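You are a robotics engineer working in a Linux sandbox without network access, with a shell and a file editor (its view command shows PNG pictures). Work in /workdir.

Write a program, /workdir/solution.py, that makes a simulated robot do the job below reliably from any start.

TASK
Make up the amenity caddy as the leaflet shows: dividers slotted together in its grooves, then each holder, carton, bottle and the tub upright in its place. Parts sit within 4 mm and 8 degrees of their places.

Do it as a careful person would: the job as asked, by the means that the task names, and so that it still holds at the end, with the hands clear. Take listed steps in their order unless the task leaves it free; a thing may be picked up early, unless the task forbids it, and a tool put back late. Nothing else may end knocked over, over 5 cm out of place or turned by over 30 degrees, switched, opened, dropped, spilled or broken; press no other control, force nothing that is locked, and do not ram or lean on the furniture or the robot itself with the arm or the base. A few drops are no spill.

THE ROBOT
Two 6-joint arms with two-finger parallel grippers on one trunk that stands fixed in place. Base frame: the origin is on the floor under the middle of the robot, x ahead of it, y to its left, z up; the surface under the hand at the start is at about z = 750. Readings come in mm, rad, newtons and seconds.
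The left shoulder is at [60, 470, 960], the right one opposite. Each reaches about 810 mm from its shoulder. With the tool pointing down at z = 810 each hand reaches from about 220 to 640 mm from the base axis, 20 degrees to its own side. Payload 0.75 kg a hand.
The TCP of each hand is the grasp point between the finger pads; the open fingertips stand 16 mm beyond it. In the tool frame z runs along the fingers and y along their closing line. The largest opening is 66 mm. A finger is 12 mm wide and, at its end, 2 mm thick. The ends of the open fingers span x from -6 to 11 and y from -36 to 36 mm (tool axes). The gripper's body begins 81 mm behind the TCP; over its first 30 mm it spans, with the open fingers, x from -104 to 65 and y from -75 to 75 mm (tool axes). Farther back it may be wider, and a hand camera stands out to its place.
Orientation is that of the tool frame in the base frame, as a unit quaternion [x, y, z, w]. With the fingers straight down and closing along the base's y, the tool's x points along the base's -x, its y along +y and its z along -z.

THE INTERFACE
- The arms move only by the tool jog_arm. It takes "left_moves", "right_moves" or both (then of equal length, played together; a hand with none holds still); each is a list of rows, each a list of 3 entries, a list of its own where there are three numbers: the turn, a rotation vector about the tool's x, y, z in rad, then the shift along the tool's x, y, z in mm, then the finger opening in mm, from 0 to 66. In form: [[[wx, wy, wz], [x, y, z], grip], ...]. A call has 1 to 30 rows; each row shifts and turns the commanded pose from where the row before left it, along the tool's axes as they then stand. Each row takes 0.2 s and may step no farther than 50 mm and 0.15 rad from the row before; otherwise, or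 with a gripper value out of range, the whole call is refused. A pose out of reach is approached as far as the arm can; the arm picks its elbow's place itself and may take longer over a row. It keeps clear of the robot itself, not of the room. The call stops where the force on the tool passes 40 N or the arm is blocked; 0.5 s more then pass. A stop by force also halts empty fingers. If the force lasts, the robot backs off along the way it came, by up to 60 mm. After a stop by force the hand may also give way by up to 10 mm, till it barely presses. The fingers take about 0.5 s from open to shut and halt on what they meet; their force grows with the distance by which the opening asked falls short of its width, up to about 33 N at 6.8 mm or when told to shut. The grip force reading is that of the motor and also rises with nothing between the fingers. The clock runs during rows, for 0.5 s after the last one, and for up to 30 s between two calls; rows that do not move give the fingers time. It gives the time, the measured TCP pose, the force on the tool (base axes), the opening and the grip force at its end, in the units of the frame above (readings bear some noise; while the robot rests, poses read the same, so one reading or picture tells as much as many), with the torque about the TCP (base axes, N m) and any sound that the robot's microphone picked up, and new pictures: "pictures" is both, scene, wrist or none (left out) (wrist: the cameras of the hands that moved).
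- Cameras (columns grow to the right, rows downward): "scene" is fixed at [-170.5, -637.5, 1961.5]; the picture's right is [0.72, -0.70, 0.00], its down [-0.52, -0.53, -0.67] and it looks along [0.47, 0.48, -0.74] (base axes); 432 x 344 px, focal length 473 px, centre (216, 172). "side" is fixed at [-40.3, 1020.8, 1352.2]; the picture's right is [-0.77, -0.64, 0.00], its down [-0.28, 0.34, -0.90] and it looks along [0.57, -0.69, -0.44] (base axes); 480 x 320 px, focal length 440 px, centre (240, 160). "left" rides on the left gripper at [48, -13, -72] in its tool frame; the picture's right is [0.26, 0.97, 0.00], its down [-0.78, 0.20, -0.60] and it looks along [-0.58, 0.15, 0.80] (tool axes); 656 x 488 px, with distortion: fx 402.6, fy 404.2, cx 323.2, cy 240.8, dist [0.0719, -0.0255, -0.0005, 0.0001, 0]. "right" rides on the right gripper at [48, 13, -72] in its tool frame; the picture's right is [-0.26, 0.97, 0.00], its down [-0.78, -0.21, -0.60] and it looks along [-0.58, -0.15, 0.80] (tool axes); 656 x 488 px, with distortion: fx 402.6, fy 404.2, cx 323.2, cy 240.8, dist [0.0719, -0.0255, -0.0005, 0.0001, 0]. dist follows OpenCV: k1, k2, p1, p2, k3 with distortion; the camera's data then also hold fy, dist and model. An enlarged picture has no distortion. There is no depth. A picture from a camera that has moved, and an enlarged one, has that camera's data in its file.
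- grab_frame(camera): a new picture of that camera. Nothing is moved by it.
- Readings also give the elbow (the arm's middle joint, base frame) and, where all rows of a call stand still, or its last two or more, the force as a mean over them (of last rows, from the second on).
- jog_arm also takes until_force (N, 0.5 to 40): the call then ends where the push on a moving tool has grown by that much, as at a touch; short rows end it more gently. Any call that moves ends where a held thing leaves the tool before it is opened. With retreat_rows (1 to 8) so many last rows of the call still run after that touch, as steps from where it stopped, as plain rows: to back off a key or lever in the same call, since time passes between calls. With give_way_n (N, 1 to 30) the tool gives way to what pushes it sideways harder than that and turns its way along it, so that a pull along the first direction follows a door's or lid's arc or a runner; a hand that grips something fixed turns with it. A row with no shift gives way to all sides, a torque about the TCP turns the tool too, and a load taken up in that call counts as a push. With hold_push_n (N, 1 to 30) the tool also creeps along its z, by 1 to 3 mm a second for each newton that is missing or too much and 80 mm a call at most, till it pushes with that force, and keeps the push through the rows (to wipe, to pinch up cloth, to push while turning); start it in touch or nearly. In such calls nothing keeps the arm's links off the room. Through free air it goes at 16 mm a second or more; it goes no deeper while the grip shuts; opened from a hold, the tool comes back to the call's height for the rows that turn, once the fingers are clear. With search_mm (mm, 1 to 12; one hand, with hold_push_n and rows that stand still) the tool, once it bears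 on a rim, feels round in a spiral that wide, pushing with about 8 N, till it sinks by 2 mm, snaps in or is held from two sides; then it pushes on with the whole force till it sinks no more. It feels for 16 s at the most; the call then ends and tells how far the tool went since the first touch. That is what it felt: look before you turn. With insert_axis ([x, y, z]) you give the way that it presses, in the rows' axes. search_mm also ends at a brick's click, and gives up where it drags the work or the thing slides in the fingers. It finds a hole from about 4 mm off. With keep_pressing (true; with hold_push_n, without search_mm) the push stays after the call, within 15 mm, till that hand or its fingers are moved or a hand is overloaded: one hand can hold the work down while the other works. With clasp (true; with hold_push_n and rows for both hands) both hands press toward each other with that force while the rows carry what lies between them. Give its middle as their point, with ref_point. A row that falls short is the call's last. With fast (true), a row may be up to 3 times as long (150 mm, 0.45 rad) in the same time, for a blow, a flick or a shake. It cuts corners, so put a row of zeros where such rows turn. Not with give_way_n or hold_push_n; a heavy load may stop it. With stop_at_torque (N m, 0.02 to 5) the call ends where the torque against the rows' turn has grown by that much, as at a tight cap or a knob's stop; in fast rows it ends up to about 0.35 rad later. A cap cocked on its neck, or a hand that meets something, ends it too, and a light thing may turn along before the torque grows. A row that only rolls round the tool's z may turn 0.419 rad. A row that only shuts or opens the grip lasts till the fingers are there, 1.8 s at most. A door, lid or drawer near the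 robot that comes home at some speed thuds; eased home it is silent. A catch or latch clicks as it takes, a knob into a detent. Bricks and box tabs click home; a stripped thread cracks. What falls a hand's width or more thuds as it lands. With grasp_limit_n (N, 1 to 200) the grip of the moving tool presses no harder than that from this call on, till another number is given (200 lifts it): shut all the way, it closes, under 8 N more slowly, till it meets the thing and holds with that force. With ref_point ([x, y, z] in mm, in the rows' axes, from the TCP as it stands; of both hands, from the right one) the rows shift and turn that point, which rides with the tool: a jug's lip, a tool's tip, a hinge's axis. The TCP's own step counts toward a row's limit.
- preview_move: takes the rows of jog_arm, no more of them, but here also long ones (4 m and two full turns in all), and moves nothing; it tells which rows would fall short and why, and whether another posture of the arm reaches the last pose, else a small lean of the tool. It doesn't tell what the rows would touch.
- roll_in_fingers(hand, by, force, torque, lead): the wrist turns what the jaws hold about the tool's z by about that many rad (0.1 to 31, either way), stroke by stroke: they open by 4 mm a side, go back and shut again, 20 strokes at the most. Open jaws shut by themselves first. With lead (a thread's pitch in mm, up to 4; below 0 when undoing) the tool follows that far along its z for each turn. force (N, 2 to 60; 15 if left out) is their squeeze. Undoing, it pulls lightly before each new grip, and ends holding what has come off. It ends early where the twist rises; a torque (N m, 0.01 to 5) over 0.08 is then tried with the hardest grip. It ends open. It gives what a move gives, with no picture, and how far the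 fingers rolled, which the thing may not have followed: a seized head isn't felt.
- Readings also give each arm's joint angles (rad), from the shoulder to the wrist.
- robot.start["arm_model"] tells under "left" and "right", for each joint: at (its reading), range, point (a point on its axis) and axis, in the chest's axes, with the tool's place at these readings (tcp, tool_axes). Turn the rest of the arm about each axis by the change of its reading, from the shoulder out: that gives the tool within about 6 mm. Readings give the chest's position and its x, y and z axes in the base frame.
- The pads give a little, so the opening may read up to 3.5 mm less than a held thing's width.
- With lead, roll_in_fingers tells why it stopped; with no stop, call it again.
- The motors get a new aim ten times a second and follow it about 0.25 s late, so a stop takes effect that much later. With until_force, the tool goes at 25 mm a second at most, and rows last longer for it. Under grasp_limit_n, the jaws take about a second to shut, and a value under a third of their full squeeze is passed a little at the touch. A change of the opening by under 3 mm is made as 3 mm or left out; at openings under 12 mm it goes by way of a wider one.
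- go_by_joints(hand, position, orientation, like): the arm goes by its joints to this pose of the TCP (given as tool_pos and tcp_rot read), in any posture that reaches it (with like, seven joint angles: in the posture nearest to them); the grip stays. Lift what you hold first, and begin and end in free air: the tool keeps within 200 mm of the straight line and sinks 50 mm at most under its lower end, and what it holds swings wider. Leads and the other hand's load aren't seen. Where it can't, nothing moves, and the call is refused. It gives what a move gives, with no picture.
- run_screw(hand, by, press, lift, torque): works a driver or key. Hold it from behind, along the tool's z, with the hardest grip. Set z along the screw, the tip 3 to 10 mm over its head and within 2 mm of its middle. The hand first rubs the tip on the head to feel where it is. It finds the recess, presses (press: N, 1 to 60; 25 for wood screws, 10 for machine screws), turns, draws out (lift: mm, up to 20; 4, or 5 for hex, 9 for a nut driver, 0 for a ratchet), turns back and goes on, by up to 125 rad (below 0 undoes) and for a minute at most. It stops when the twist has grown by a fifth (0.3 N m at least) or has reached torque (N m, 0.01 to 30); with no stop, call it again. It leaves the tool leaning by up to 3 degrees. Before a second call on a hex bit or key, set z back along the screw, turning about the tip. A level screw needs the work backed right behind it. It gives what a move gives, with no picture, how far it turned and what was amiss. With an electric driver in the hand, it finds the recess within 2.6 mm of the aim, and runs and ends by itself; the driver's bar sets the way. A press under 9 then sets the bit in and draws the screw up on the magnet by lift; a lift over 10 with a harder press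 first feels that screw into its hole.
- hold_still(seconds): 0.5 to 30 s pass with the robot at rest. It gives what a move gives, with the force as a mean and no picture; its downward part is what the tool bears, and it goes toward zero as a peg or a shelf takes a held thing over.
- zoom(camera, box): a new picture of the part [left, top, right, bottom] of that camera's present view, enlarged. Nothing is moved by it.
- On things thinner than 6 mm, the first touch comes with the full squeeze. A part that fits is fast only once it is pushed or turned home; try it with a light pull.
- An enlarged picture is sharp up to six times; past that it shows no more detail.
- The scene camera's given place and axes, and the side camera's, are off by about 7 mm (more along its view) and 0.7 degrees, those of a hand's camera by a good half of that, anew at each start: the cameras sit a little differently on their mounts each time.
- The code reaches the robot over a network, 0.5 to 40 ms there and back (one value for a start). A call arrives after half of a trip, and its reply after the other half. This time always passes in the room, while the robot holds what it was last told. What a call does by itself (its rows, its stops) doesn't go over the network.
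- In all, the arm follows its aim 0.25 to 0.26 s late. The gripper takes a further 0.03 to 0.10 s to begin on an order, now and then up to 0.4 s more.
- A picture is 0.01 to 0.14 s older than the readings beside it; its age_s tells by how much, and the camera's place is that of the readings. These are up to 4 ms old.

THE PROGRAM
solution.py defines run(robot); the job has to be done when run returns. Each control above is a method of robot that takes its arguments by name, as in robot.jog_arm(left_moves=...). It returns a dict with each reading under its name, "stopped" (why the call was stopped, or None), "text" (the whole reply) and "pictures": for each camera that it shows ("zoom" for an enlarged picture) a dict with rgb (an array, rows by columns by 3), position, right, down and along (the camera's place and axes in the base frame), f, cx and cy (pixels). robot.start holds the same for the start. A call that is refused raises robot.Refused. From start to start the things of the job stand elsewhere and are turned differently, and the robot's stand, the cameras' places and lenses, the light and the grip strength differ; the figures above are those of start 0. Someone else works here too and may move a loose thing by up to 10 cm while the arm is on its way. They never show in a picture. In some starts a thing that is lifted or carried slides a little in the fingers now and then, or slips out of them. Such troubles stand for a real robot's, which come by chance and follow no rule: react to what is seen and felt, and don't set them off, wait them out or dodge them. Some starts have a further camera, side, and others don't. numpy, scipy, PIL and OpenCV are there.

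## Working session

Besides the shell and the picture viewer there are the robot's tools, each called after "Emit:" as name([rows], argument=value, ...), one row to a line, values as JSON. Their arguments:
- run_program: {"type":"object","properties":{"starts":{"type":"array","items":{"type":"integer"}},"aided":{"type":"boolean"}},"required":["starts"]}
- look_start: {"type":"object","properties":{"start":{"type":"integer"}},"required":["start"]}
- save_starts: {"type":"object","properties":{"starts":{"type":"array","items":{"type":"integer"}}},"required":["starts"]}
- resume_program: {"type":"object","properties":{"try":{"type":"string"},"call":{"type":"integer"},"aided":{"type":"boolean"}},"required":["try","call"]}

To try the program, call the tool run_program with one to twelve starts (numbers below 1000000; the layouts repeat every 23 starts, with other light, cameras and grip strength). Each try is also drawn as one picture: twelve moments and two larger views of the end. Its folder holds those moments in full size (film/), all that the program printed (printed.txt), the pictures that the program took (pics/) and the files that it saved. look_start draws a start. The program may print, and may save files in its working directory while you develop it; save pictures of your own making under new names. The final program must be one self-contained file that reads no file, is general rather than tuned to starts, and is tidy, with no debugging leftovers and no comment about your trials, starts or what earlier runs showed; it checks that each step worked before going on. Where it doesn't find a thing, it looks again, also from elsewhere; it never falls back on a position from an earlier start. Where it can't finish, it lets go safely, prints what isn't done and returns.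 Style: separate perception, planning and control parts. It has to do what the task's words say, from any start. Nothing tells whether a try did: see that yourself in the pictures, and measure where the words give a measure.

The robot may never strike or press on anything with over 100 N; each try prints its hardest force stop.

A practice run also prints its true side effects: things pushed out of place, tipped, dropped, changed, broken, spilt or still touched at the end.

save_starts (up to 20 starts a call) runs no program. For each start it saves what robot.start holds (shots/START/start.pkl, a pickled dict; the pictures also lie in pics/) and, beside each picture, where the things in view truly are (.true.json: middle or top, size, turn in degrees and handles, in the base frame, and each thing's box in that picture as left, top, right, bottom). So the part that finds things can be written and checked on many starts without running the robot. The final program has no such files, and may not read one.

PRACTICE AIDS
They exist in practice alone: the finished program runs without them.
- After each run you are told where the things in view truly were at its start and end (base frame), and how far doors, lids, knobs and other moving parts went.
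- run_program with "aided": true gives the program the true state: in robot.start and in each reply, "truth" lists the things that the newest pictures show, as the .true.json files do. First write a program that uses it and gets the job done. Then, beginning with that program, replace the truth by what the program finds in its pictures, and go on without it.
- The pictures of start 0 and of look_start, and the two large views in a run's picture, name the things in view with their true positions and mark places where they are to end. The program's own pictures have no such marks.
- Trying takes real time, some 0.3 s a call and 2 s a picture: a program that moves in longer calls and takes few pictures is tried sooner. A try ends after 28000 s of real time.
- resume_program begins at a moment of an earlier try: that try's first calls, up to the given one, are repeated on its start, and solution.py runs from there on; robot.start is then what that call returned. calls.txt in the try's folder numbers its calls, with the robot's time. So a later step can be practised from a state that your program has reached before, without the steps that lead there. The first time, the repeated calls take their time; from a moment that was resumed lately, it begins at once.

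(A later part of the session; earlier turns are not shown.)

```bash
cd /workdir && cat src/g_job.py
```

```text
# ======================================================================================
# The job
# ======================================================================================

SEARCH_ORDER = sorted(THINGS, key=lambda name: (name in DIVIDERS, name not in PARTS))
SWEEP = [np.array([x, y]) for x in (500.0, 300.0) for y in np.arange(-480.0, 481, 160)]


class Stuck(Exception):
    """The job can't go on."""


class Lookout:
    """Finding things with the hands' cameras, and keeping track of those that get moved."""

    def __init__(self, rig):
        self.rig, self.belief = rig, rig.belief
        self.last_seen = {}

    def inspect(self, spot, distance, wanted=(), turn=0.0, hands=None):
        """Look at a spot from above, and search the picture for wanted and lost things. Gives the look's verdicts."""
        rig, belief = self.rig, self.belief
        for hand in hands or sorted(HANDS, key=lambda hand: -SIDES[hand] * spot[1]):
            if not belief.load(hand):
                rig.rest(other_hand(hand))
                tool = plan_overview(belief, hand, np.array([*spot[:2], TABLE + 30]), distance, turn * SIDES[hand])
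                if tool is not None:
                    break
        else:
            return {}
        rig.arms[hand].grip = WIDEST
        rig.travel(hand, tool)
        seen = rig.look(hand)
        for name in belief.loose():
            if seen.get(name) is False:
                self.lose(name)
            elif seen.get(name) and name in belief.facing:
                belief.reconsider(rig.views[hand], hand, name)
        for name in SEARCH_ORDER:
            if name not in belief.poses and (name in wanted or name in self.last_seen):
                belief.search(rig.views[hand], hand, name)
        self.last_seen.update({name: belief.pose(name)[:2, 3] for name in belief.loose()})
        return seen

    def lose(self, name):
        self.last_seen[name] = self.belief.pose(name)[:2, 3]
        self.belief.forget(name)

    def find(self, names, guess):
        """Look until a second picture has confirmed each of these things: about a guess first, then all over.

        Only a tray can be done without.
        """
        belief, confirmed, doubts = self.belief, set(), Counter()
        spots = [None] * 4 + sorted(SWEEP, key=lambda spot: np.linalg.norm(spot - guess))
        for turn in itertools.cycle(np.array([0, -25, 20, -50]) * DEG):
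            confirmed &= set(belief.known())
            fresh = [name for name in names if belief.knows(name) and name not in confirmed and doubts[name] < 3]
            missing = [name for name in names if not belief.knows(name)]
            if fresh:
                doubts.update(fresh)
                spot, distance = np.mean([self.last_seen[name] for name in fresh], axis=0), 450
            elif missing and spots:
                spot, distance = spots.pop(0), 500
                if spot is None:
                    spot = np.mean([self.last_seen[name] for name in names if name in self.last_seen] or [guess], 0)
            else:
                break
            seen = self.inspect(spot, distance, names, turn)
            confirmed |= {name for name in seen if seen[name]}
        if set(missing) - set(TRAYS):
            raise Stuck('did not find the ' + ', '.join(missing))
        for name in missing:
            self.last_seen.pop(name, None)

    def find_lost(self):
        while lost := [name for name in SEARCH_ORDER if name in self.last_seen and name not in self.belief.poses]:
            self.find(lost[:1], self.last_seen[lost[0]])

    def look_over(self, name, distance=410, turn=-25 * DEG, hands=None):
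        """Look at a thing's place from afar, then find whatever has gone. Gives the look's verdicts."""
        seen = self.inspect(self.belief.pose(name)[:2, 3], distance, (), turn, hands)
        self.find_lost()
        return seen

    def survey(self):
        """Find the trays with their parts, and the caddy; each hand sees the caddy, so that both agree on it."""
        self.rig.move({hand: [RESTS[hand]] for hand in HANDS})
        for hand, tray in zip(HANDS, TRAYS):
            stock = [name for name in PARTS if TRAY_OF[name] == tray]
            self.find(stock + [tray], np.array([500, 40 + 290 * SIDES[hand]]))
            between = np.mean([self.last_seen[name] for name in stock], axis=0) - (0, 290 * SIDES[hand])
            self.inspect(self.last_seen.get('caddy', between), 410, ['caddy'], -30 * DEG, [hand])
        self.last_seen.setdefault('caddy', between)
        self.find_lost()

    def missing_from_caddy(self, names):
        """Look into the caddy from several sides. Gives those of these parts that the pictures show to be gone."""
        suspects, denials = set(names), Counter()
        for turn, hand in itertools.product(np.array([-40, 10]) * DEG, HANDS):
            seen = self.look_over('caddy', 330, turn, [hand]) if suspects else {}
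            suspects -= {name for name in seen if seen[name]}
            denials.update(name for name in seen if seen[name] is False)
        return [name for name in names if name in suspects and denials[name] > 1]


class Job:
    """The steps of the job, each checked before the next."""

    def __init__(self, robot):
        self.rig = Rig(robot)
        self.belief, self.lookout = self.rig.belief, Lookout(self.rig)
        self.grasps, self.seated = {}, set()

    def take_hold(self, name, grasp, wary):
        """Close a hand on a thing, after looking at it on the way down. True if the fingers have it.

        A wary hand also stays away if a thing nearby isn't where it was.
        """
        rig, belief, hand = self.rig, self.belief, grasp.hand

        def over(height):
            return shifted(belief.pose(name) @ grasp.hold, Z * height)

        def in_order(seen):
            strays = [other for other in belief.loose() if seen.get(other) is False
                      and np.linalg.norm((belief.pose(other) - over(0))[:2, 3]) < 150]
            return not (wary and strays) and fits_in(belief, hand, over(0), grasp.width, name, 1.5)

        back = -over(0)[:3, 2] if over(0)[2, 0] < 0 else Z
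        rig.arms[hand].grip = WIDEST
        rig.travel(hand, shifted(over(grasp.depth + 10), 40 * back))
        first = rig.look(hand, [name])
        if first[name] is False or not in_order(first):
            return False
        rig.arms[hand].grip = grasp.opening
        rig.move({hand: [over(grasp.depth + 8)]}, 2 * GENTLE)
        second = rig.look(hand, [name])[name]
        if second is False or not (first[name] or second) or not in_order({}):
            return False
        rig.settle(hand, over(grasp.depth + 6), 1.5)
        rig.move({hand: [over(0)]}, GENTLE, free=False)
        if np.linalg.norm(rig.miss(hand, over(0))) > 7:
            return False
        rig.settle(hand, over(0), 1.5, 2)
        held = inverse(belief.pose(hand)) @ belief.pose(name)
        if not max(grasp.width - 6, 1.4) < rig.grip(hand, 0, SQUEEZES.get(THINGS[name][0], 200)) < grasp.width + 2:
            rig.grip(hand, grasp.opening)
            return False
        if name in PARTS:
            belief.put(name, shifted(inverse(grasp.hold), (held - inverse(grasp.hold))[:3, 3] * (1, 0, 1)), SLID, hand)
            belief.loosen(name, belief.play(name))
            self.grasps[hand] = grasp
        return True

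    def put_down(self, hand):
        """Stand a held part on the bare table. One that has swivelled too far rights itself as it touches."""
        rig, belief, name, grasp = self.rig, self.belief, self.belief.load(hand), self.grasps[hand]
        rig.rest(other_hand(hand))
        for hold in (inverse(belief.poses[name]), grasp.hold):
            place = plan_parking(belief, hand, name, hold, grasp.width)
            if place is not None:
                break
        else:
            raise Stuck('no room to put down the ' + name)
        rig.travel(hand, shifted(place @ hold, 25 * Z))
        rig.move({hand: [shifted(place @ hold, -4 * Z)]}, GENTLE / 2, free=False)
        rig.relax(hand)
        belief.put(name, place, STANDING)
        rig.grip(hand, grasp.opening)
        rig.rise(hand, grasp.depth + 40, GENTLE)

    def caddy_follows(self, hand, hold):
        """Take the caddy to have moved along with a hand."""
        pose = self.belief.pose(hand) @ inverse(hold)
        self.belief.put('caddy', upright((*pose[:2, 3], TABLE), yaw_of(pose)), STANDING)

    def draw_caddy_near(self):
        """Drag the empty caddy by its leading wall to where both arms reach all of it, as far as there is a way."""
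        rig, belief = self.rig, self.belief
        for _ in range(8):
            goal = plan_drawing_near(belief)
            grasp = goal is not None and plan_haul(belief, goal)
            if not grasp:
                return
            rig.rest(other_hand(grasp.hand))
            if self.take_hold('caddy', grasp, wary=False):
                rig.drag(grasp.hand, goal @ grasp.hold)
                self.caddy_follows(grasp.hand, grasp.hold)
                rig.grip(grasp.hand, grasp.opening)
            rig.rise(grasp.hand, 50)
            self.lookout.look_over('caddy', 330, -50 * DEG, [grasp.hand])

    def shove(self, goal, hand, hold):
        """Slide the full caddy to a goal with the open fingertips. True if a picture then shows where it is."""
        rig, belief = self.rig, self.belief
        way = unit((goal - belief.pose('caddy'))[:3, 3])

        def ready():
            return shifted(belief.pose('caddy') @ hold, -STAND_OFF * way)

        if np.linalg.norm(rig.miss(hand, ready())) > 30:
            rig.rest(other_hand(hand))
            rig.arms[hand].grip = WIDEST
            rig.travel(hand, shifted(ready(), 50 * Z))
            if not rig.look(hand, ['caddy'])['caddy']:
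                return False
            rig.settle(hand, shifted(ready(), 25 * Z), 2)
        rig.move({hand: [ready()]}, GENTLE)
        rig.drag(hand, goal @ hold)
        self.caddy_follows(hand, hold)
        rig.move({hand: [ready()]}, GENTLE)
        return rig.look(hand, ['caddy'])['caddy']

    def push_caddy_back(self, home):
        for _ in range(10):
            goal = plan_pushing_back(self.belief, home)
            way = goal is not None and plan_shove(self.belief, goal)
            if not way:
                break
            if not self.shove(goal, *way):
                self.lookout.look_over('caddy')
        if np.linalg.norm(self.belief.pose('caddy')[:2, 3] - home) > 45:
            raise Stuck('no way to slide the caddy back to where it stood')

    def fetch(self, name):
        """Pick a part up. Gives the grasp."""
        self.lookout.find_lost()
        for attempt in range(6):
            grasp = plan_grasp(self.belief, name, 4.5 if attempt < 2 else 2.5)
            if grasp and self.take_hold(name, grasp, wary=attempt == 0):
                self.rig.rise(grasp.hand, 25, GENTLE)
                return grasp
            if grasp:
                self.rig.rise(grasp.hand, 50)
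            self.lookout.look_over(name, turn=-25 * DEG * (attempt % 3))
        raise Stuck('could not pick up the ' + name)

    def install(self, name):
        """Bring a part to its place, starting over where it slips away or doesn't go in."""
        for _ in range(5):
            try:
                grasp = self.fetch(name)
                if Insertion(self.rig, self.lookout, name, grasp).run():
                    self.seated.add(name)
                    return
                if self.belief.load(grasp.hand):
                    self.put_down(grasp.hand)
            except Slipped:
                self.lookout.lose(name)
        raise Stuck('could not seat the ' + name)

    def fill(self):
        """Put the parts in in the leaflet's order, look them over, and bring back any that has left."""
        for name in PLACES:
            self.install(name)
        for name in self.lookout.missing_from_caddy(list(PLACES)):
            self.seated.remove(name)
            self.lookout.lose(name)
            self.install(name)

    def let_go(self):
        """Stand down whatever is held, and take the hands away."""
        for hand in HANDS:
            if name := self.belief.load(hand):
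                with contextlib.suppress(Slipped, Stuck):
                    self.put_down(hand)
                if self.belief.load(hand):
                    self.belief.forget(name)
        self.rig.rest(*HANDS)


class Insertion:
    """Setting one held part into its place, under the eyes of both hands.

    The part swivels between the pads at the slightest catch, so only pictures can tell that it is in.
    """

    def __init__(self, rig, lookout, name, grasp):
        self.rig, self.belief, self.lookout = rig, rig.belief, lookout
        self.name, self.grasp, self.hand = name, grasp, grasp.hand
        self.parent, self.shape = PLACES[name][0], THINGS[name][0]
        self.mouth = THINGS[self.parent][0].size[2] - PLACES[name][1][2, 3]
        self.setting, self.viewpoints = None, []

    def plan(self):
        """Choose how to set the part in as it is now held. False if there is no way."""
        belief = self.belief
        cost, self.setting = plan_setting(belief, self.hand, self.name, inverse(belief.poses[self.name]),
                                          self.grasp.width, Room(belief.bodies(but=[self.name])), 1.0)
        return np.isfinite(cost)

    def above(self, height):
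        """The part's pose at a height above its seat."""
        return shifted(self.belief.pose(self.parent) @ self.setting.seat, Z * height)

    def tool(self, height):
        return self.above(height) @ inverse(self.belief.poses[self.name])

    def heights(self):
        """How high the points of the part's foot are above its seat."""
        return carry(inverse(self.above(0)) @ self.belief.pose(self.name), self.shape.foot)[:, 2]

    def watch(self, touched=False):
        """Look with both cameras. Gives those of the part, its parent and the caddy that either of them confirms."""
        wanted = list(dict.fromkeys(['caddy', self.parent, self.name]))
        for name in wanted if touched else ():
            self.belief.loosen(name, self.belief.play(name) / (1 if name == self.name else 30))
        looks = [self.rig.look(hand, wanted) for hand in (other_hand(self.hand), self.hand)]
        return {name for name in wanted if any(seen[name] for seen in looks)}

    def approach(self):
        """Bring the part over its place. True once the cameras have seen both as expected."""
        rig, belief, hand, watcher = self.rig, self.belief, self.hand, other_hand(self.hand)
        for _ in range(4):
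            if not self.plan():
                return False
            viewpoint = plan_watch(belief, rig.views, hand, self.name, self.above(self.mouth + 4), self.viewpoints)
            if viewpoint is not None:
                self.viewpoints.append(viewpoint)
                rig.travel(watcher, viewpoint)
            planned = self.tool(self.mouth)
            rig.travel(hand, planned, steps=2)
            seen = self.watch()
            if 'caddy' not in seen:
                self.lookout.look_over('caddy')
                continue
            if self.name in DIVIDERS:
                belief.reconsider(rig.views[watcher], watcher, self.name)
            if self.name not in seen:
                belief.observe(rig.views[watcher], watcher, self.name, 0.7, 8)
            elif np.linalg.norm(twist_between(planned, self.tool(self.mouth)) * (100, 100, 100, 1, 1, 1)) < 35:
                rig.move({hand: [self.tool(self.heights().mean()), self.tool(self.mouth + 5)]}, 1.5 * GENTLE)
                self.watch()
                return True
        return False

    def workable(self):
        """Whether the arm can still put the part in as it has swivelled."""
        return fits_in(self.belief, self.hand, self.tool(self.setting.short + 3), self.grasp.width, self.name, -1)

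    def enter(self):
        """Get the whole foot past the rim."""
        rig, hand, mouth = self.rig, self.hand, self.mouth
        for attempt in range(6):
            if not self.workable():
                break
            rig.settle(hand, self.tool(mouth + 2.5), 1.0, 2)
            rig.stir(hand, self.tool(mouth - 6), 1.2 + 0.3 * min(attempt, 4))
            if self.name in self.watch(touched=True) and self.heights().max() < mouth - 2.5:
                return True
            rig.rise(hand, mouth + 3 - self.heights().min(), GENTLE)
        return False

    def sink(self, height):
        """Go down in short steps, stirring where the part hangs or is hidden. True if it gets down to that height."""
        rig, hand, aim = self.rig, self.hand, height - 3 * (height == self.setting.short)
        for attempt in range(5):
            before = np.inf
            while height + 1.2 < self.heights().mean() < before - 3:
                before = self.heights().mean()
                rig.move({hand: [self.tool(max(before - 8, aim))]}, GENTLE / 2, free=False)
            rig.relax(hand)
            seen = self.name in self.watch(touched=True)
            if self.heights().max() < height + 3 and (seen or attempt > 0):
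                return True
            if self.heights().max() > self.mouth - 2 or not self.workable():
                break
            rig.stir(hand, self.tool(self.heights().mean() - 4), 1.6 + 0.3 * attempt)
        return False

    def lower(self):
        """A divider jams easily, so it is looked at on the way down too."""
        return all(map(self.sink, (21, 11, 0) if self.name in DIVIDERS else (self.setting.short,)))

    def release(self):
        """Let go and look. True if the part sits in its place."""
        rig, belief, name, fall = self.rig, self.belief, self.name, self.heights().min()
        left_at = inverse(belief.pose(self.parent)) @ shifted(belief.pose(name), -Z * fall)
        belief.put(name, left_at, spread(2 * DEG, (1, 1, 1 + abs(fall) / 2)), self.parent)
        rig.grip(self.hand, max(self.setting.opening, 14))
        rig.rise(self.hand, self.grasp.depth + 30)
        if name not in self.watch() and self.lookout.missing_from_caddy([name]):
            self.lookout.lose(name)
            return False
        if self.heights().max() > 3.5:
            return False
        belief.put(name, PLACES[name][1], spread(0.5 * DEG, (0.8, 0.8, 0.3)), self.parent)
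        return True

    def run(self):
        """True if the part sits in its place; otherwise it may still be in the hand."""
        try:
            for _ in range(3):
                if not self.approach():
                    break
                if self.enter() and self.lower():
                    return self.release()
                self.rig.rise(self.hand, self.mouth + 10 - self.heights().min(), GENTLE)
                self.belief.loosen(self.name, self.belief.play(self.name))
        except Slipped:
            if np.linalg.norm((self.belief.pose(self.name) - self.above(0))[:2, 3]) > 8:
                raise
            return self.release()
        return False


def run(robot):
    job = Job(robot)
    try:
        job.lookout.survey()
        home = job.lookout.last_seen['caddy']
        job.draw_caddy_near()
        job.fill()
        job.push_caddy_back(home)
    except (Stuck, robot.Refused) as trouble:
        missing = [name for name in PLACES if name not in job.seated]
        print(f'Not done: {trouble}. Parts not in their places:', ', '.join(missing) or 'none')
    job.let_go()
```

```bash
cd /workdir && cat src/e_planning.py
```

```text
# ======================================================================================
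# Planning: where parts belong, how to hold them, where to look from and which way to go
# ======================================================================================

BACK_ROW, FRONT_ROW, COLUMNS = 20.25, -29.75, (-73.75, 14.5, 88.25)


def in_caddy(x, y, yaw=0.0):
    return 'caddy', upright((x, y, CADDY_FLOOR), yaw)


def in_holder(name, bore):
    return name, upright((BORES[bore], 0, BORE_FLOOR))


# The leaflet's steps. Each names its parts, what they sit in and their poses there.
LEAFLET = [
    {'long divider': in_caddy(0, LONG_GROOVE)},
    {'first short divider': in_caddy(SHORT_GROOVES[0], 0, 90 * DEG),
     'second short divider': in_caddy(SHORT_GROOVES[1], 0, 90 * DEG)},
    {'first holder': in_caddy(COLUMNS[0], BACK_ROW), 'second holder': in_caddy(COLUMNS[1], BACK_ROW)},
    {'tub': in_caddy(COLUMNS[2], BACK_ROW)},
    {'soap': in_caddy(COLUMNS[2], FRONT_ROW), 'shower cap': in_caddy(COLUMNS[1], FRONT_ROW),
     'dental kit': in_caddy(COLUMNS[0], FRONT_ROW)},
    {'shampoo': in_holder('first holder', 0), 'conditioner': in_holder('first holder', 1),
     'shower gel': in_holder('second holder', 0), 'lotion': in_holder('second holder', 1)},
]
PLACES = {name: place for step in LEAFLET for name, place in step.items()}

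# shape: the fingertips' depths below its top and their offsets along it, the best first
PINCHES = {
    LONG_DIVIDER: ((16,), (0, 14, -14, 30, -50)),
    SHORT_DIVIDER: ((16, 12), (12, 18, 25, 32, -30, -37)),
    HOLDER: ((11.5,), (0, -10, 10)),
    TUB: ((24, 18, 12), (0,)),
    LARGE_CARTON: ((20, 15, 11), (0, -12, 12)),
    SMALL_CARTON: ((20, 15, 11), (0, -7, 7)),
    BOTTLE: ((32, 26), (0,)),
}
SQUEEZES = {LARGE_CARTON: 12, SMALL_CARTON: 12, TUB: 16, BOTTLE: 22}
RESTS = {hand: frame(tool_rotation(-20 * DEG * side), (330, 330 * side, 980)) for hand, side in SIDES.items()}
LEANS = np.array([0, 10, -10, 20, -20, 30, -30, 40, -40]) * DEG
GRIPPER_BALLS = np.array([(0, 0, -8, 40), (0, -40, -58, 34), (0, 40, -58, 34), (0, -48, -95, 38), (0, 48, -95, 38),
                          (48, 0, -88, 34), (-70, 0, -116, 50), (0, 0, -150, 50), (0, 0, -200, 50)], float)

STAND_OFF, SHOVE = 7.0, 130.0

Grasp = namedtuple('Grasp', 'hand hold width depth opening')
Setting = namedtuple('Setting', 'seat short opening')


def platform_gap(tool, opening):
    """How far a gripper is from the robot's own platform."""
    gripper = gripper_shape(round(opening))
    beyond = np.maximum(carry(tool, gripper.corners)[:, ::2] - (PLATFORM_EDGE, PLATFORM_TOP), 0)
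    edge = np.array([PLATFORM_EDGE, tool[1, 3], PLATFORM_TOP]) + np.outer(np.linspace(-150, 150, 31), Y)
    return min(np.linalg.norm(beyond, axis=1).min(), gripper.distance(carry(inverse(tool), edge)).min())


def strain(hand, reading, opening=WIDEST, spare=1):
    """How awkward a pose is for an arm: 0 where it is easy, inf where it hasn't that much to spare for corrections."""
    span, joints = np.linalg.norm(stretch(hand, reading)), joints_for(hand, reading)
    forearm, wrist, roll = np.abs(joints[3:])
    gap = platform_gap(reading, opening) if reading[0, 3] < 400 else np.inf
    if spare > min((span - 220) / 20, (600 - span) / 10, (1.19 - joints[1]) / 0.05, (1.9 - forearm) / 0.2,
                   (wrist - 0.2) / 0.1, (2.13 - wrist) / 0.08, (2.9 - roll) / 0.2, (gap - 4) / 6):
        return np.inf
    return ((max(span - 520, 0) / 35) ** 2 + (max(32 - gap, 0) / 7) ** 2 + 2 * max(0.6 - wrist, 0)
            + max(roll - 1.8, 0) * (1 + 8 * max(wrist - 1.5, 0)))


def arm_balls(hand, tool):
    """Balls (x, y, z, radius) that cover an arm from its elbow on."""
    elbow, wrist, _ = arm_links(hand, joints_for(hand, tool))
    return np.r_[np.c_[carry(tool, GRIPPER_BALLS[:, :3]), GRIPPER_BALLS[:, 3]],
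                 np.c_[np.linspace(elbow, wrist, 6), np.full(6, 45)]]


def gap_between(balls, others):
    return (np.linalg.norm(balls[:, None, :3] - others[:, :3], axis=2) - balls[:, 3:] - others[:, 3]).min()


@functools.lru_cache(None)
def outline(shape):
    return np.r_[edge_points(shape, 1000 * Z, 2.5)[0], shape.corners]


class Room:
    """The table and the bodies that a gripper has to keep clear of."""

    FAR = 30.0

    def __init__(self, bodies):
        self.bodies = bodies + [PLATFORM]
        self.points = np.concatenate([carry(body.pose, outline(body.shape)) for body in self.bodies])

    def clearance(self, tool, opening):
        gripper = gripper_shape(round(opening))
        local, corners = carry(inverse(tool), self.points), carry(tool, gripper.corners)
        local = local[(np.abs(local - gripper.centre) < gripper.extent + self.FAR).all(1)]
        gaps = [gripper.distance(local).min(initial=self.FAR), corners[:, 2].min() - TABLE]
        for body in self.bodies:
            local = carry(inverse(body.pose), corners)
            if (np.abs(local - body.shape.centre) < body.shape.extent + self.FAR).all(1).any():
                gaps.append(body.shape.distance(local).min())
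        return min(gaps)

    def gap_around(self, shape, pose):
        """How much room the foot of an upright thing has to its sides."""
        local = carry(inverse(pose), self.points[::3]) * (1, 1, 0) + shape.centre
        return shape.hull.distance(local).min()

    def height_along(self, start, end, width):
        """How high things stand within that width of a way."""
        way, points = (end - start)[:2], self.points[:, :2] - start[:2]
        share = np.clip(points @ way / (way @ way + 1e-6), 0, 1)
        near = np.linalg.norm(points - np.outer(share, way), axis=1) < width
        return self.points[near & (self.points[:, 0] > PLATFORM_EDGE + 1), 2].max(initial=TABLE + 45)


def turns_of(shape):
    """The turns about its own upright axis that leave a thing as it was."""
    return [upright((0, 0, 0), yaw) for yaw in np.arange(0, 2 * np.pi - 0.01, shape.period or 15 * DEG)]


def pinch(tips, heading, lean):
    """The tool's pose with the middle of its fingertips at this point."""
    rotation = tool_rotation(heading, lean)
    return frame(rotation, tips - rotation @ FINGERTIP)


def holds_of(shape):
    """Ways to hold a thing from above: the tool's pose in its frame, the width, the depth and how poor a way it is."""
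    depths, offsets = PINCHES[shape]
    length, width, height = shape.size
    sides = [(0.0, width)] + [(np.pi, width)] * (shape.period > np.pi)
    sides += [(np.pi / 2, length)] if width < length < WIDEST - 10 else []
    for (heading, across), depth, offset, lean in itertools.product(sides, depths, offsets, LEANS):
        tips = spin(Z * heading)[:, 0] * offset if across == length else X * offset
        poor = (lean / 0.45) ** 2 + 0.1 * (depths[0] - depth) + 0.04 * (abs(offset) - abs(offsets[0]))
        yield pinch(tips + Z * (height - depth), heading, lean), across, depth, poor


def best_turn(belief, hand, room, poses, hold, width, rise, needed, wanted):
    """Of a thing's equal poses the one that suits a hold best: its cost, its index and the fingers' clearance."""
    tools = [pose @ hold for pose in poses]
    strains = [max(strain(hand, belief.as_read(hand, shifted(tool, Z * z))) for z in (0, rise)) for tool in tools]
    strains = [value + 0.05 * abs(joints_for(hand, tool)[5]) for value, tool in zip(strains, tools)]
    best = np.inf, 0, 0
    for index in np.argsort(strains):
        if strains[index] >= best[0]:
            break
        clearance = room.clearance(tools[index], width)
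        if clearance >= needed:
            best = min(best, (strains[index] + 6 * (max(wanted - clearance, 0) / wanted) ** 2, index, clearance))
    return best


def plan_setting(belief, hand, name, hold, width, room, needed):
    """How to set a part into its place with this hold, and the cost of it.

    Where the fingers have no room to follow it all the way down, they let it slide the last bit.
    """
    parent, seat = PLACES[name]
    seats = [seat @ turn for turn in turns_of(THINGS[name][0])]
    for short in (0,) if name in DIVIDERS else (0, 8, 16):
        poses = [shifted(belief.pose(parent) @ seat, Z * (short + 3)) for seat in seats]
        cost, index, clearance = best_turn(belief, hand, room, poses, hold, width, 80 - short, needed, 9)
        if np.isfinite(cost):
            break
    return cost + short / 2, Setting(seats[index], short, min(width + np.clip(clearance, 6, 12), WIDEST))


def plan_grasp(belief, name, needed):
    """The hand and the hold that serve best both to pick a part up, with the clearance needed, and to set it in."""
    shape, pose = THINGS[name][0], belief.pose(name)
    room, turns = Room(belief.bodies(but=[name])), np.array(turns_of(shape))
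    best, best_cost = None, np.inf
    for hold, width, depth, poor in sorted(holds_of(shape), key=lambda way: way[3]):
        for hand in HANDS:
            if poor >= best_cost:
                return best
            cost, index, clearance = best_turn(belief, hand, room, pose @ turns, hold, width, 110, needed, 14)
            if poor + cost < best_cost:
                cost += plan_setting(belief, hand, name, hold, width, room, 2.5)[0]
            if poor + cost < best_cost:
                opening = min(width + np.clip(clearance, 10, 24), WIDEST)
                best, best_cost = Grasp(hand, turns[index] @ hold, width, depth, opening), poor + cost
    return best


def fits_in(belief, hand, tool, opening, name, needed):
    """Whether an arm can take a pose at a thing, with the clearance needed from all the others."""
    return (np.isfinite(strain(hand, belief.as_read(hand, tool), opening, spare=0))
            and Room(belief.bodies(but=[name])).clearance(tool, opening) >= needed)


def plan_parking(belief, hand, name, hold, width):
    """A pose on the strip of table in front of the trays in which a held part can be stood, or None."""
    shape, room = THINGS[name][0], Room(belief.bodies(but=[name]))
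    poses = [upright((x, y, TABLE), yaw) for x in (240, 270, 300, 330) for y in range(-440, 441, 40)
             for yaw in np.arange(4) * np.pi / 2]
    poses = [pose for pose in poses
             if not belief.covers(TRAYS + ['caddy'], pose[:3, 3]) and room.gap_around(shape, pose) > 25]
    cost, index, _ = best_turn(belief, hand, room, poses, hold, width, 80, 5, 20)
    return poses[index] if np.isfinite(cost) else None


def next_stop(belief, places):
    """The caddy's pose, squared up, toward the first of these places that it can slide nearer to. None if to none.

    A place is x, y and how near is near enough.
    """
    start, room = belief.pose('caddy'), Room([belief.body(name) for name in belief.loose() if name != 'caddy'])
    least = min(room.gap_around(CADDY, start) - 1, 3)
    for x, y, tolerance in places:
        way = twist_between(start, squared(upright((x, y, TABLE), yaw_of(start))))
        stops = [nudged(start, way * share) for share in np.linspace(0, 1, 40)]
        stop = list(itertools.takewhile(lambda pose: room.gap_around(CADDY, pose) > least, stops))[-1]
        if np.linalg.norm((stop - start)[:2, 3]) > tolerance:
            return squared(stop)
    return None


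def plan_drawing_near(belief):
    """The caddy's next stop on its way out in front of the trays, and then in between the arms."""
    x, y = belief.pose('caddy')[:2, 3]
    beside = [tray for tray in TRAYS if belief.knows(tray) and abs(y) > 35 and y * belief.pose(tray)[1, 3] < 0]
    fronts = [carry(belief.pose(tray), THINGS[tray][0].corners)[:, 0].min() for tray in beside]
    near = min(x, np.clip(min(fronts, default=np.inf) - CADDY_SIZE[1] / 2 - 10, 285, 310))
    return next_stop(belief, [(near, y, 8), (near, 0, 35)])


def plan_pushing_back(belief, home):
    """The caddy's next stop, a short way off, on its way sideways into its lane between the trays and then home."""
    x, y = belief.pose('caddy')[:2, 3]
    aside = [(x, np.clip(home[1], y - SHOVE, y + SHOVE), 20)] if x < 340 else []
    return next_stop(belief, aside + [(min(home[0] - 8, x + SHOVE), home[1], 22)])


def plan_haul(belief, goal):
    """A grasp on the wall that leads when the empty caddy is dragged to a goal. None if there is none."""
    pose, room = belief.pose('caddy'), Room(belief.bodies(but=['caddy']))
    way = (goal[:3, 3] - pose[:3, 3]) @ pose[:3, :3]
    axis, depth, opening = np.abs(way[:2]).argmax(), 22, 32
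    tips = np.eye(3)[axis] * np.sign(way[axis]) * (CADDY_SIZE[axis] - CADDY_WALL) / 2 + Z * (CADDY_SIZE[2] - depth)
    best, best_cost = None, np.inf
    for hand, turn, lean in itertools.product(HANDS, (0, np.pi), LEANS):
        hold = pinch(tips, turn + np.pi / 2 * (axis == 0), lean)
        tools = [shifted(place @ hold, Z * z) for place in (pose, goal) for z in (0, 70)]
        cost = (lean / 0.45) ** 2 + max(strain(hand, belief.as_read(hand, tool), opening) for tool in tools)
        if cost < best_cost and min(room.clearance(tool, opening) for tool in tools) > 5:
            best, best_cost = Grasp(hand, hold, CADDY_WALL, depth, opening), cost
    return best


def plan_shove(belief, goal):
    """A hand, and its tool's pose in the caddy's frame with the open fingertips just short of the trailing wall."""
    pose, room = belief.pose('caddy'), Room(belief.bodies(but=['caddy']))
    way = (goal[:3, 3] - pose[:3, 3]) @ pose[:3, :3]
    axis = np.abs(way[:2]).argmax()
    ahead = np.eye(3)[axis] * np.sign(way[axis])
    best, best_cost = None, np.inf
    for hand, lean in itertools.product(HANDS, np.array([8, 12, 16, 20, 30, 40]) * DEG):
        reach, depth = 5 + 14 * np.tan(max(21 * DEG - lean, 0)), 14
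        tips = Z * (CADDY_SIZE[2] - depth) - ahead * (CADDY_SIZE[axis] / 2 + reach)
        hold = pinch(tips, np.arctan2(ahead[1], ahead[0]), lean)
        tools = [shifted(pose @ hold, pose[:3, :3] @ ahead * -STAND_OFF), goal @ hold]
        clearance = room.clearance(tools[0], WIDEST)
        cost = ((lean - 20 * DEG) / 0.3) ** 2 + max(12 - clearance, 0) + max(
            strain(hand, belief.as_read(hand, shifted(tool, Z * z))) for tool in tools for z in (0, 50))
        if cost < best_cost and clearance > 0:
            best, best_cost = (hand, hold), cost
    return best


def route(belief, hand, goal):
    """Tool poses that lead straight up, across above everything and straight down to a goal."""
    start, load = belief.pose(hand), belief.load(hand)
    corners = gripper_shape(round(WIDEST)).corners
    width = 70.0
    if load:
        held = carry(belief.poses[load], THINGS[load][0].corners)
        corners, width = np.r_[corners, held], max(width, np.linalg.norm(held[:, :2], axis=1).max() + 25)
    level = Room(belief.bodies(but=[load])).height_along(start[:3, 3], goal[:3, 3], width) + 25
    return [shifted(tool, Z * max(level - carry(tool, corners)[:, 2].min(), 0)) for tool in (start, goal)] + [goal]


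def passage(hand, start, goal, pace):
    """Joint angles, row by row, for a straight way that begins and ends gently; pace is in mm a row."""
    first, last = joints_for(hand, start), joints_for(hand, goal)
    length = max(np.linalg.norm(goal[:3, 3] - start[:3, 3]), 180 * np.abs(last - first)[3:].max())
    count = int(1.5 * length / pace) + 1
    path = []
    for share in (1 - np.cos(np.arange(1, count + 1) * np.pi / count)) / 2:
        rotation = tool_at(hand, first + share * (last - first))[:3, :3]
        path.append(joints_for(hand, frame(rotation, start[:3, 3] + share * (goal[:3, 3] - start[:3, 3]))))
    return path


def swept_balls(hand, tools):
    """Balls that cover an arm on its way through these tool poses."""
    ways = [joints for start, goal in zip(tools, tools[1:]) for joints in passage(hand, start, goal, 90)]
    return np.concatenate([arm_balls(hand, tool) for tool in [tools[0]] + [tool_at(hand, j) for j in ways]])


def viewpoints(belief, hand, target, distances, headings, leans, through):
    """Reachable tool poses, with their strain, whose camera sees the target past this point of the tool."""
    ray = unit(through - CAMERA_PLACES[hand])
    for distance, heading, lean in itertools.product(distances, headings, leans):
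        rotation = tool_rotation(heading, lean)
        tool = frame(rotation, target - rotation @ (CAMERA_PLACES[hand] + distance * ray))
        cost = strain(hand, belief.as_read(hand, tool))
        if np.isfinite(cost):
            yield tool, cost


def passes_other_arm(belief, hand, goal):
    other = arm_balls(other_hand(hand), belief.pose(other_hand(hand)))
    return gap_between(swept_balls(hand, [belief.pose(hand)] + route(belief, hand, goal)), other) > 5


def clear_way(belief, hand, tool, room, busy):
    """Whether a hand can go to this pose without coming near the things or the balls of the other arm."""
    return (gap_between(arm_balls(hand, tool), busy) > 20 and room.clearance(tool, WIDEST) >= Room.FAR
            and passes_other_arm(belief, hand, tool))


def plan_overview(belief, hand, target, distance, heading):
    """A pose from which the camera has a spot just beyond its fingertips, about from that side, or None."""
    room, busy = Room(belief.bodies()), arm_balls(other_hand(hand), belief.pose(other_hand(hand)))
    options = [(cost + np.linalg.norm(turn_of(tool[:3, :3] @ tool_rotation(heading, 10 * DEG).T)) * 4, tool)
               for tool, cost in viewpoints(belief, hand, target, [distance], heading + np.arange(-6, 7) * 15 * DEG,
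                                            LEANS[:7], np.array([8.0, 0, 16]))]
    options.sort(key=lambda option: option[0])
    return next((tool for _, tool in options if clear_way(belief, hand, tool, room, busy)), None)


def relative_doubt(view, bodies, veils, pivot):
    """The covariance that one picture leaves between the first two bodies."""
    doubt = np.zeros((6, 6))
    for index in (0, 1):
        edges = trace(view, bodies[index], bodies[:index] + bodies[index + 1:] + veils, pivot)
        information = (edges.slopes.T * edges.weights) @ edges.slopes * edge_weight(edges) / 4
        doubt += np.linalg.inv(information + np.linalg.inv(spread(5 * DEG, 10)))
    return doubt


def plan_watch(belief, views, hand, name, entering, tried):
    """Where, rather than at poses tried, the other hand's camera adds most to this hand's own as its load goes in."""
    watcher, parent, (shape, paint) = other_hand(hand), PLACES[name][0], THINGS[name]
    tool, foot = entering @ inverse(belief.poses[name]), entering[:3, 3]
    bodies = [Body(shape, paint, entering, 0), belief.body(parent)] + belief.bodies(but=[name, parent] + TRAYS)

    def knowledge(who, pose):
        views[who].pose = pose @ belief.poses[who, 'camera']
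        veils = [belief.veil(hand, tool), belief.veil(who, pose), PLATFORM]
        return np.linalg.inv(relative_doubt(views[who], bodies, veils, foot))

    room, own = Room(belief.bodies(but=[name])), knowledge(hand, tool)
    busy = swept_balls(hand, [belief.pose(hand)] + route(belief, hand, tool) + [shifted(tool, -40 * Z)])
    busy = np.r_[busy, np.c_[carry(entering, shape.corners[::3]), np.full(len(shape.corners[::3]), 10)]]
    weights = np.array([20, 20, shape.size[0] / 2 * (shape.period > 0), 1, 1, 0.5]) ** 2

    def blindness(pose):
        doubt = weights @ np.diag(np.linalg.inv(own + knowledge(watcher, pose)))
        return 40 * doubt ** 0.25 + 10 * any(np.linalg.norm((pose - other)[:3, 3]) < 90 for other in tried)

    options = [(cost + blindness(pose), pose)
               for pose, cost in viewpoints(belief, watcher, foot, (210, 260, 320), np.arange(-9, 10) * 20 * DEG,
                                            np.array([10, 30]) * DEG, np.array([6.0, 0, 16]))
               if cost < 3 and gap_between(arm_balls(watcher, pose), busy) > 20]
    options.sort(key=lambda option: option[0])
    return next((pose for _, pose in options if clear_way(belief, watcher, pose, room, busy)), None)
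```

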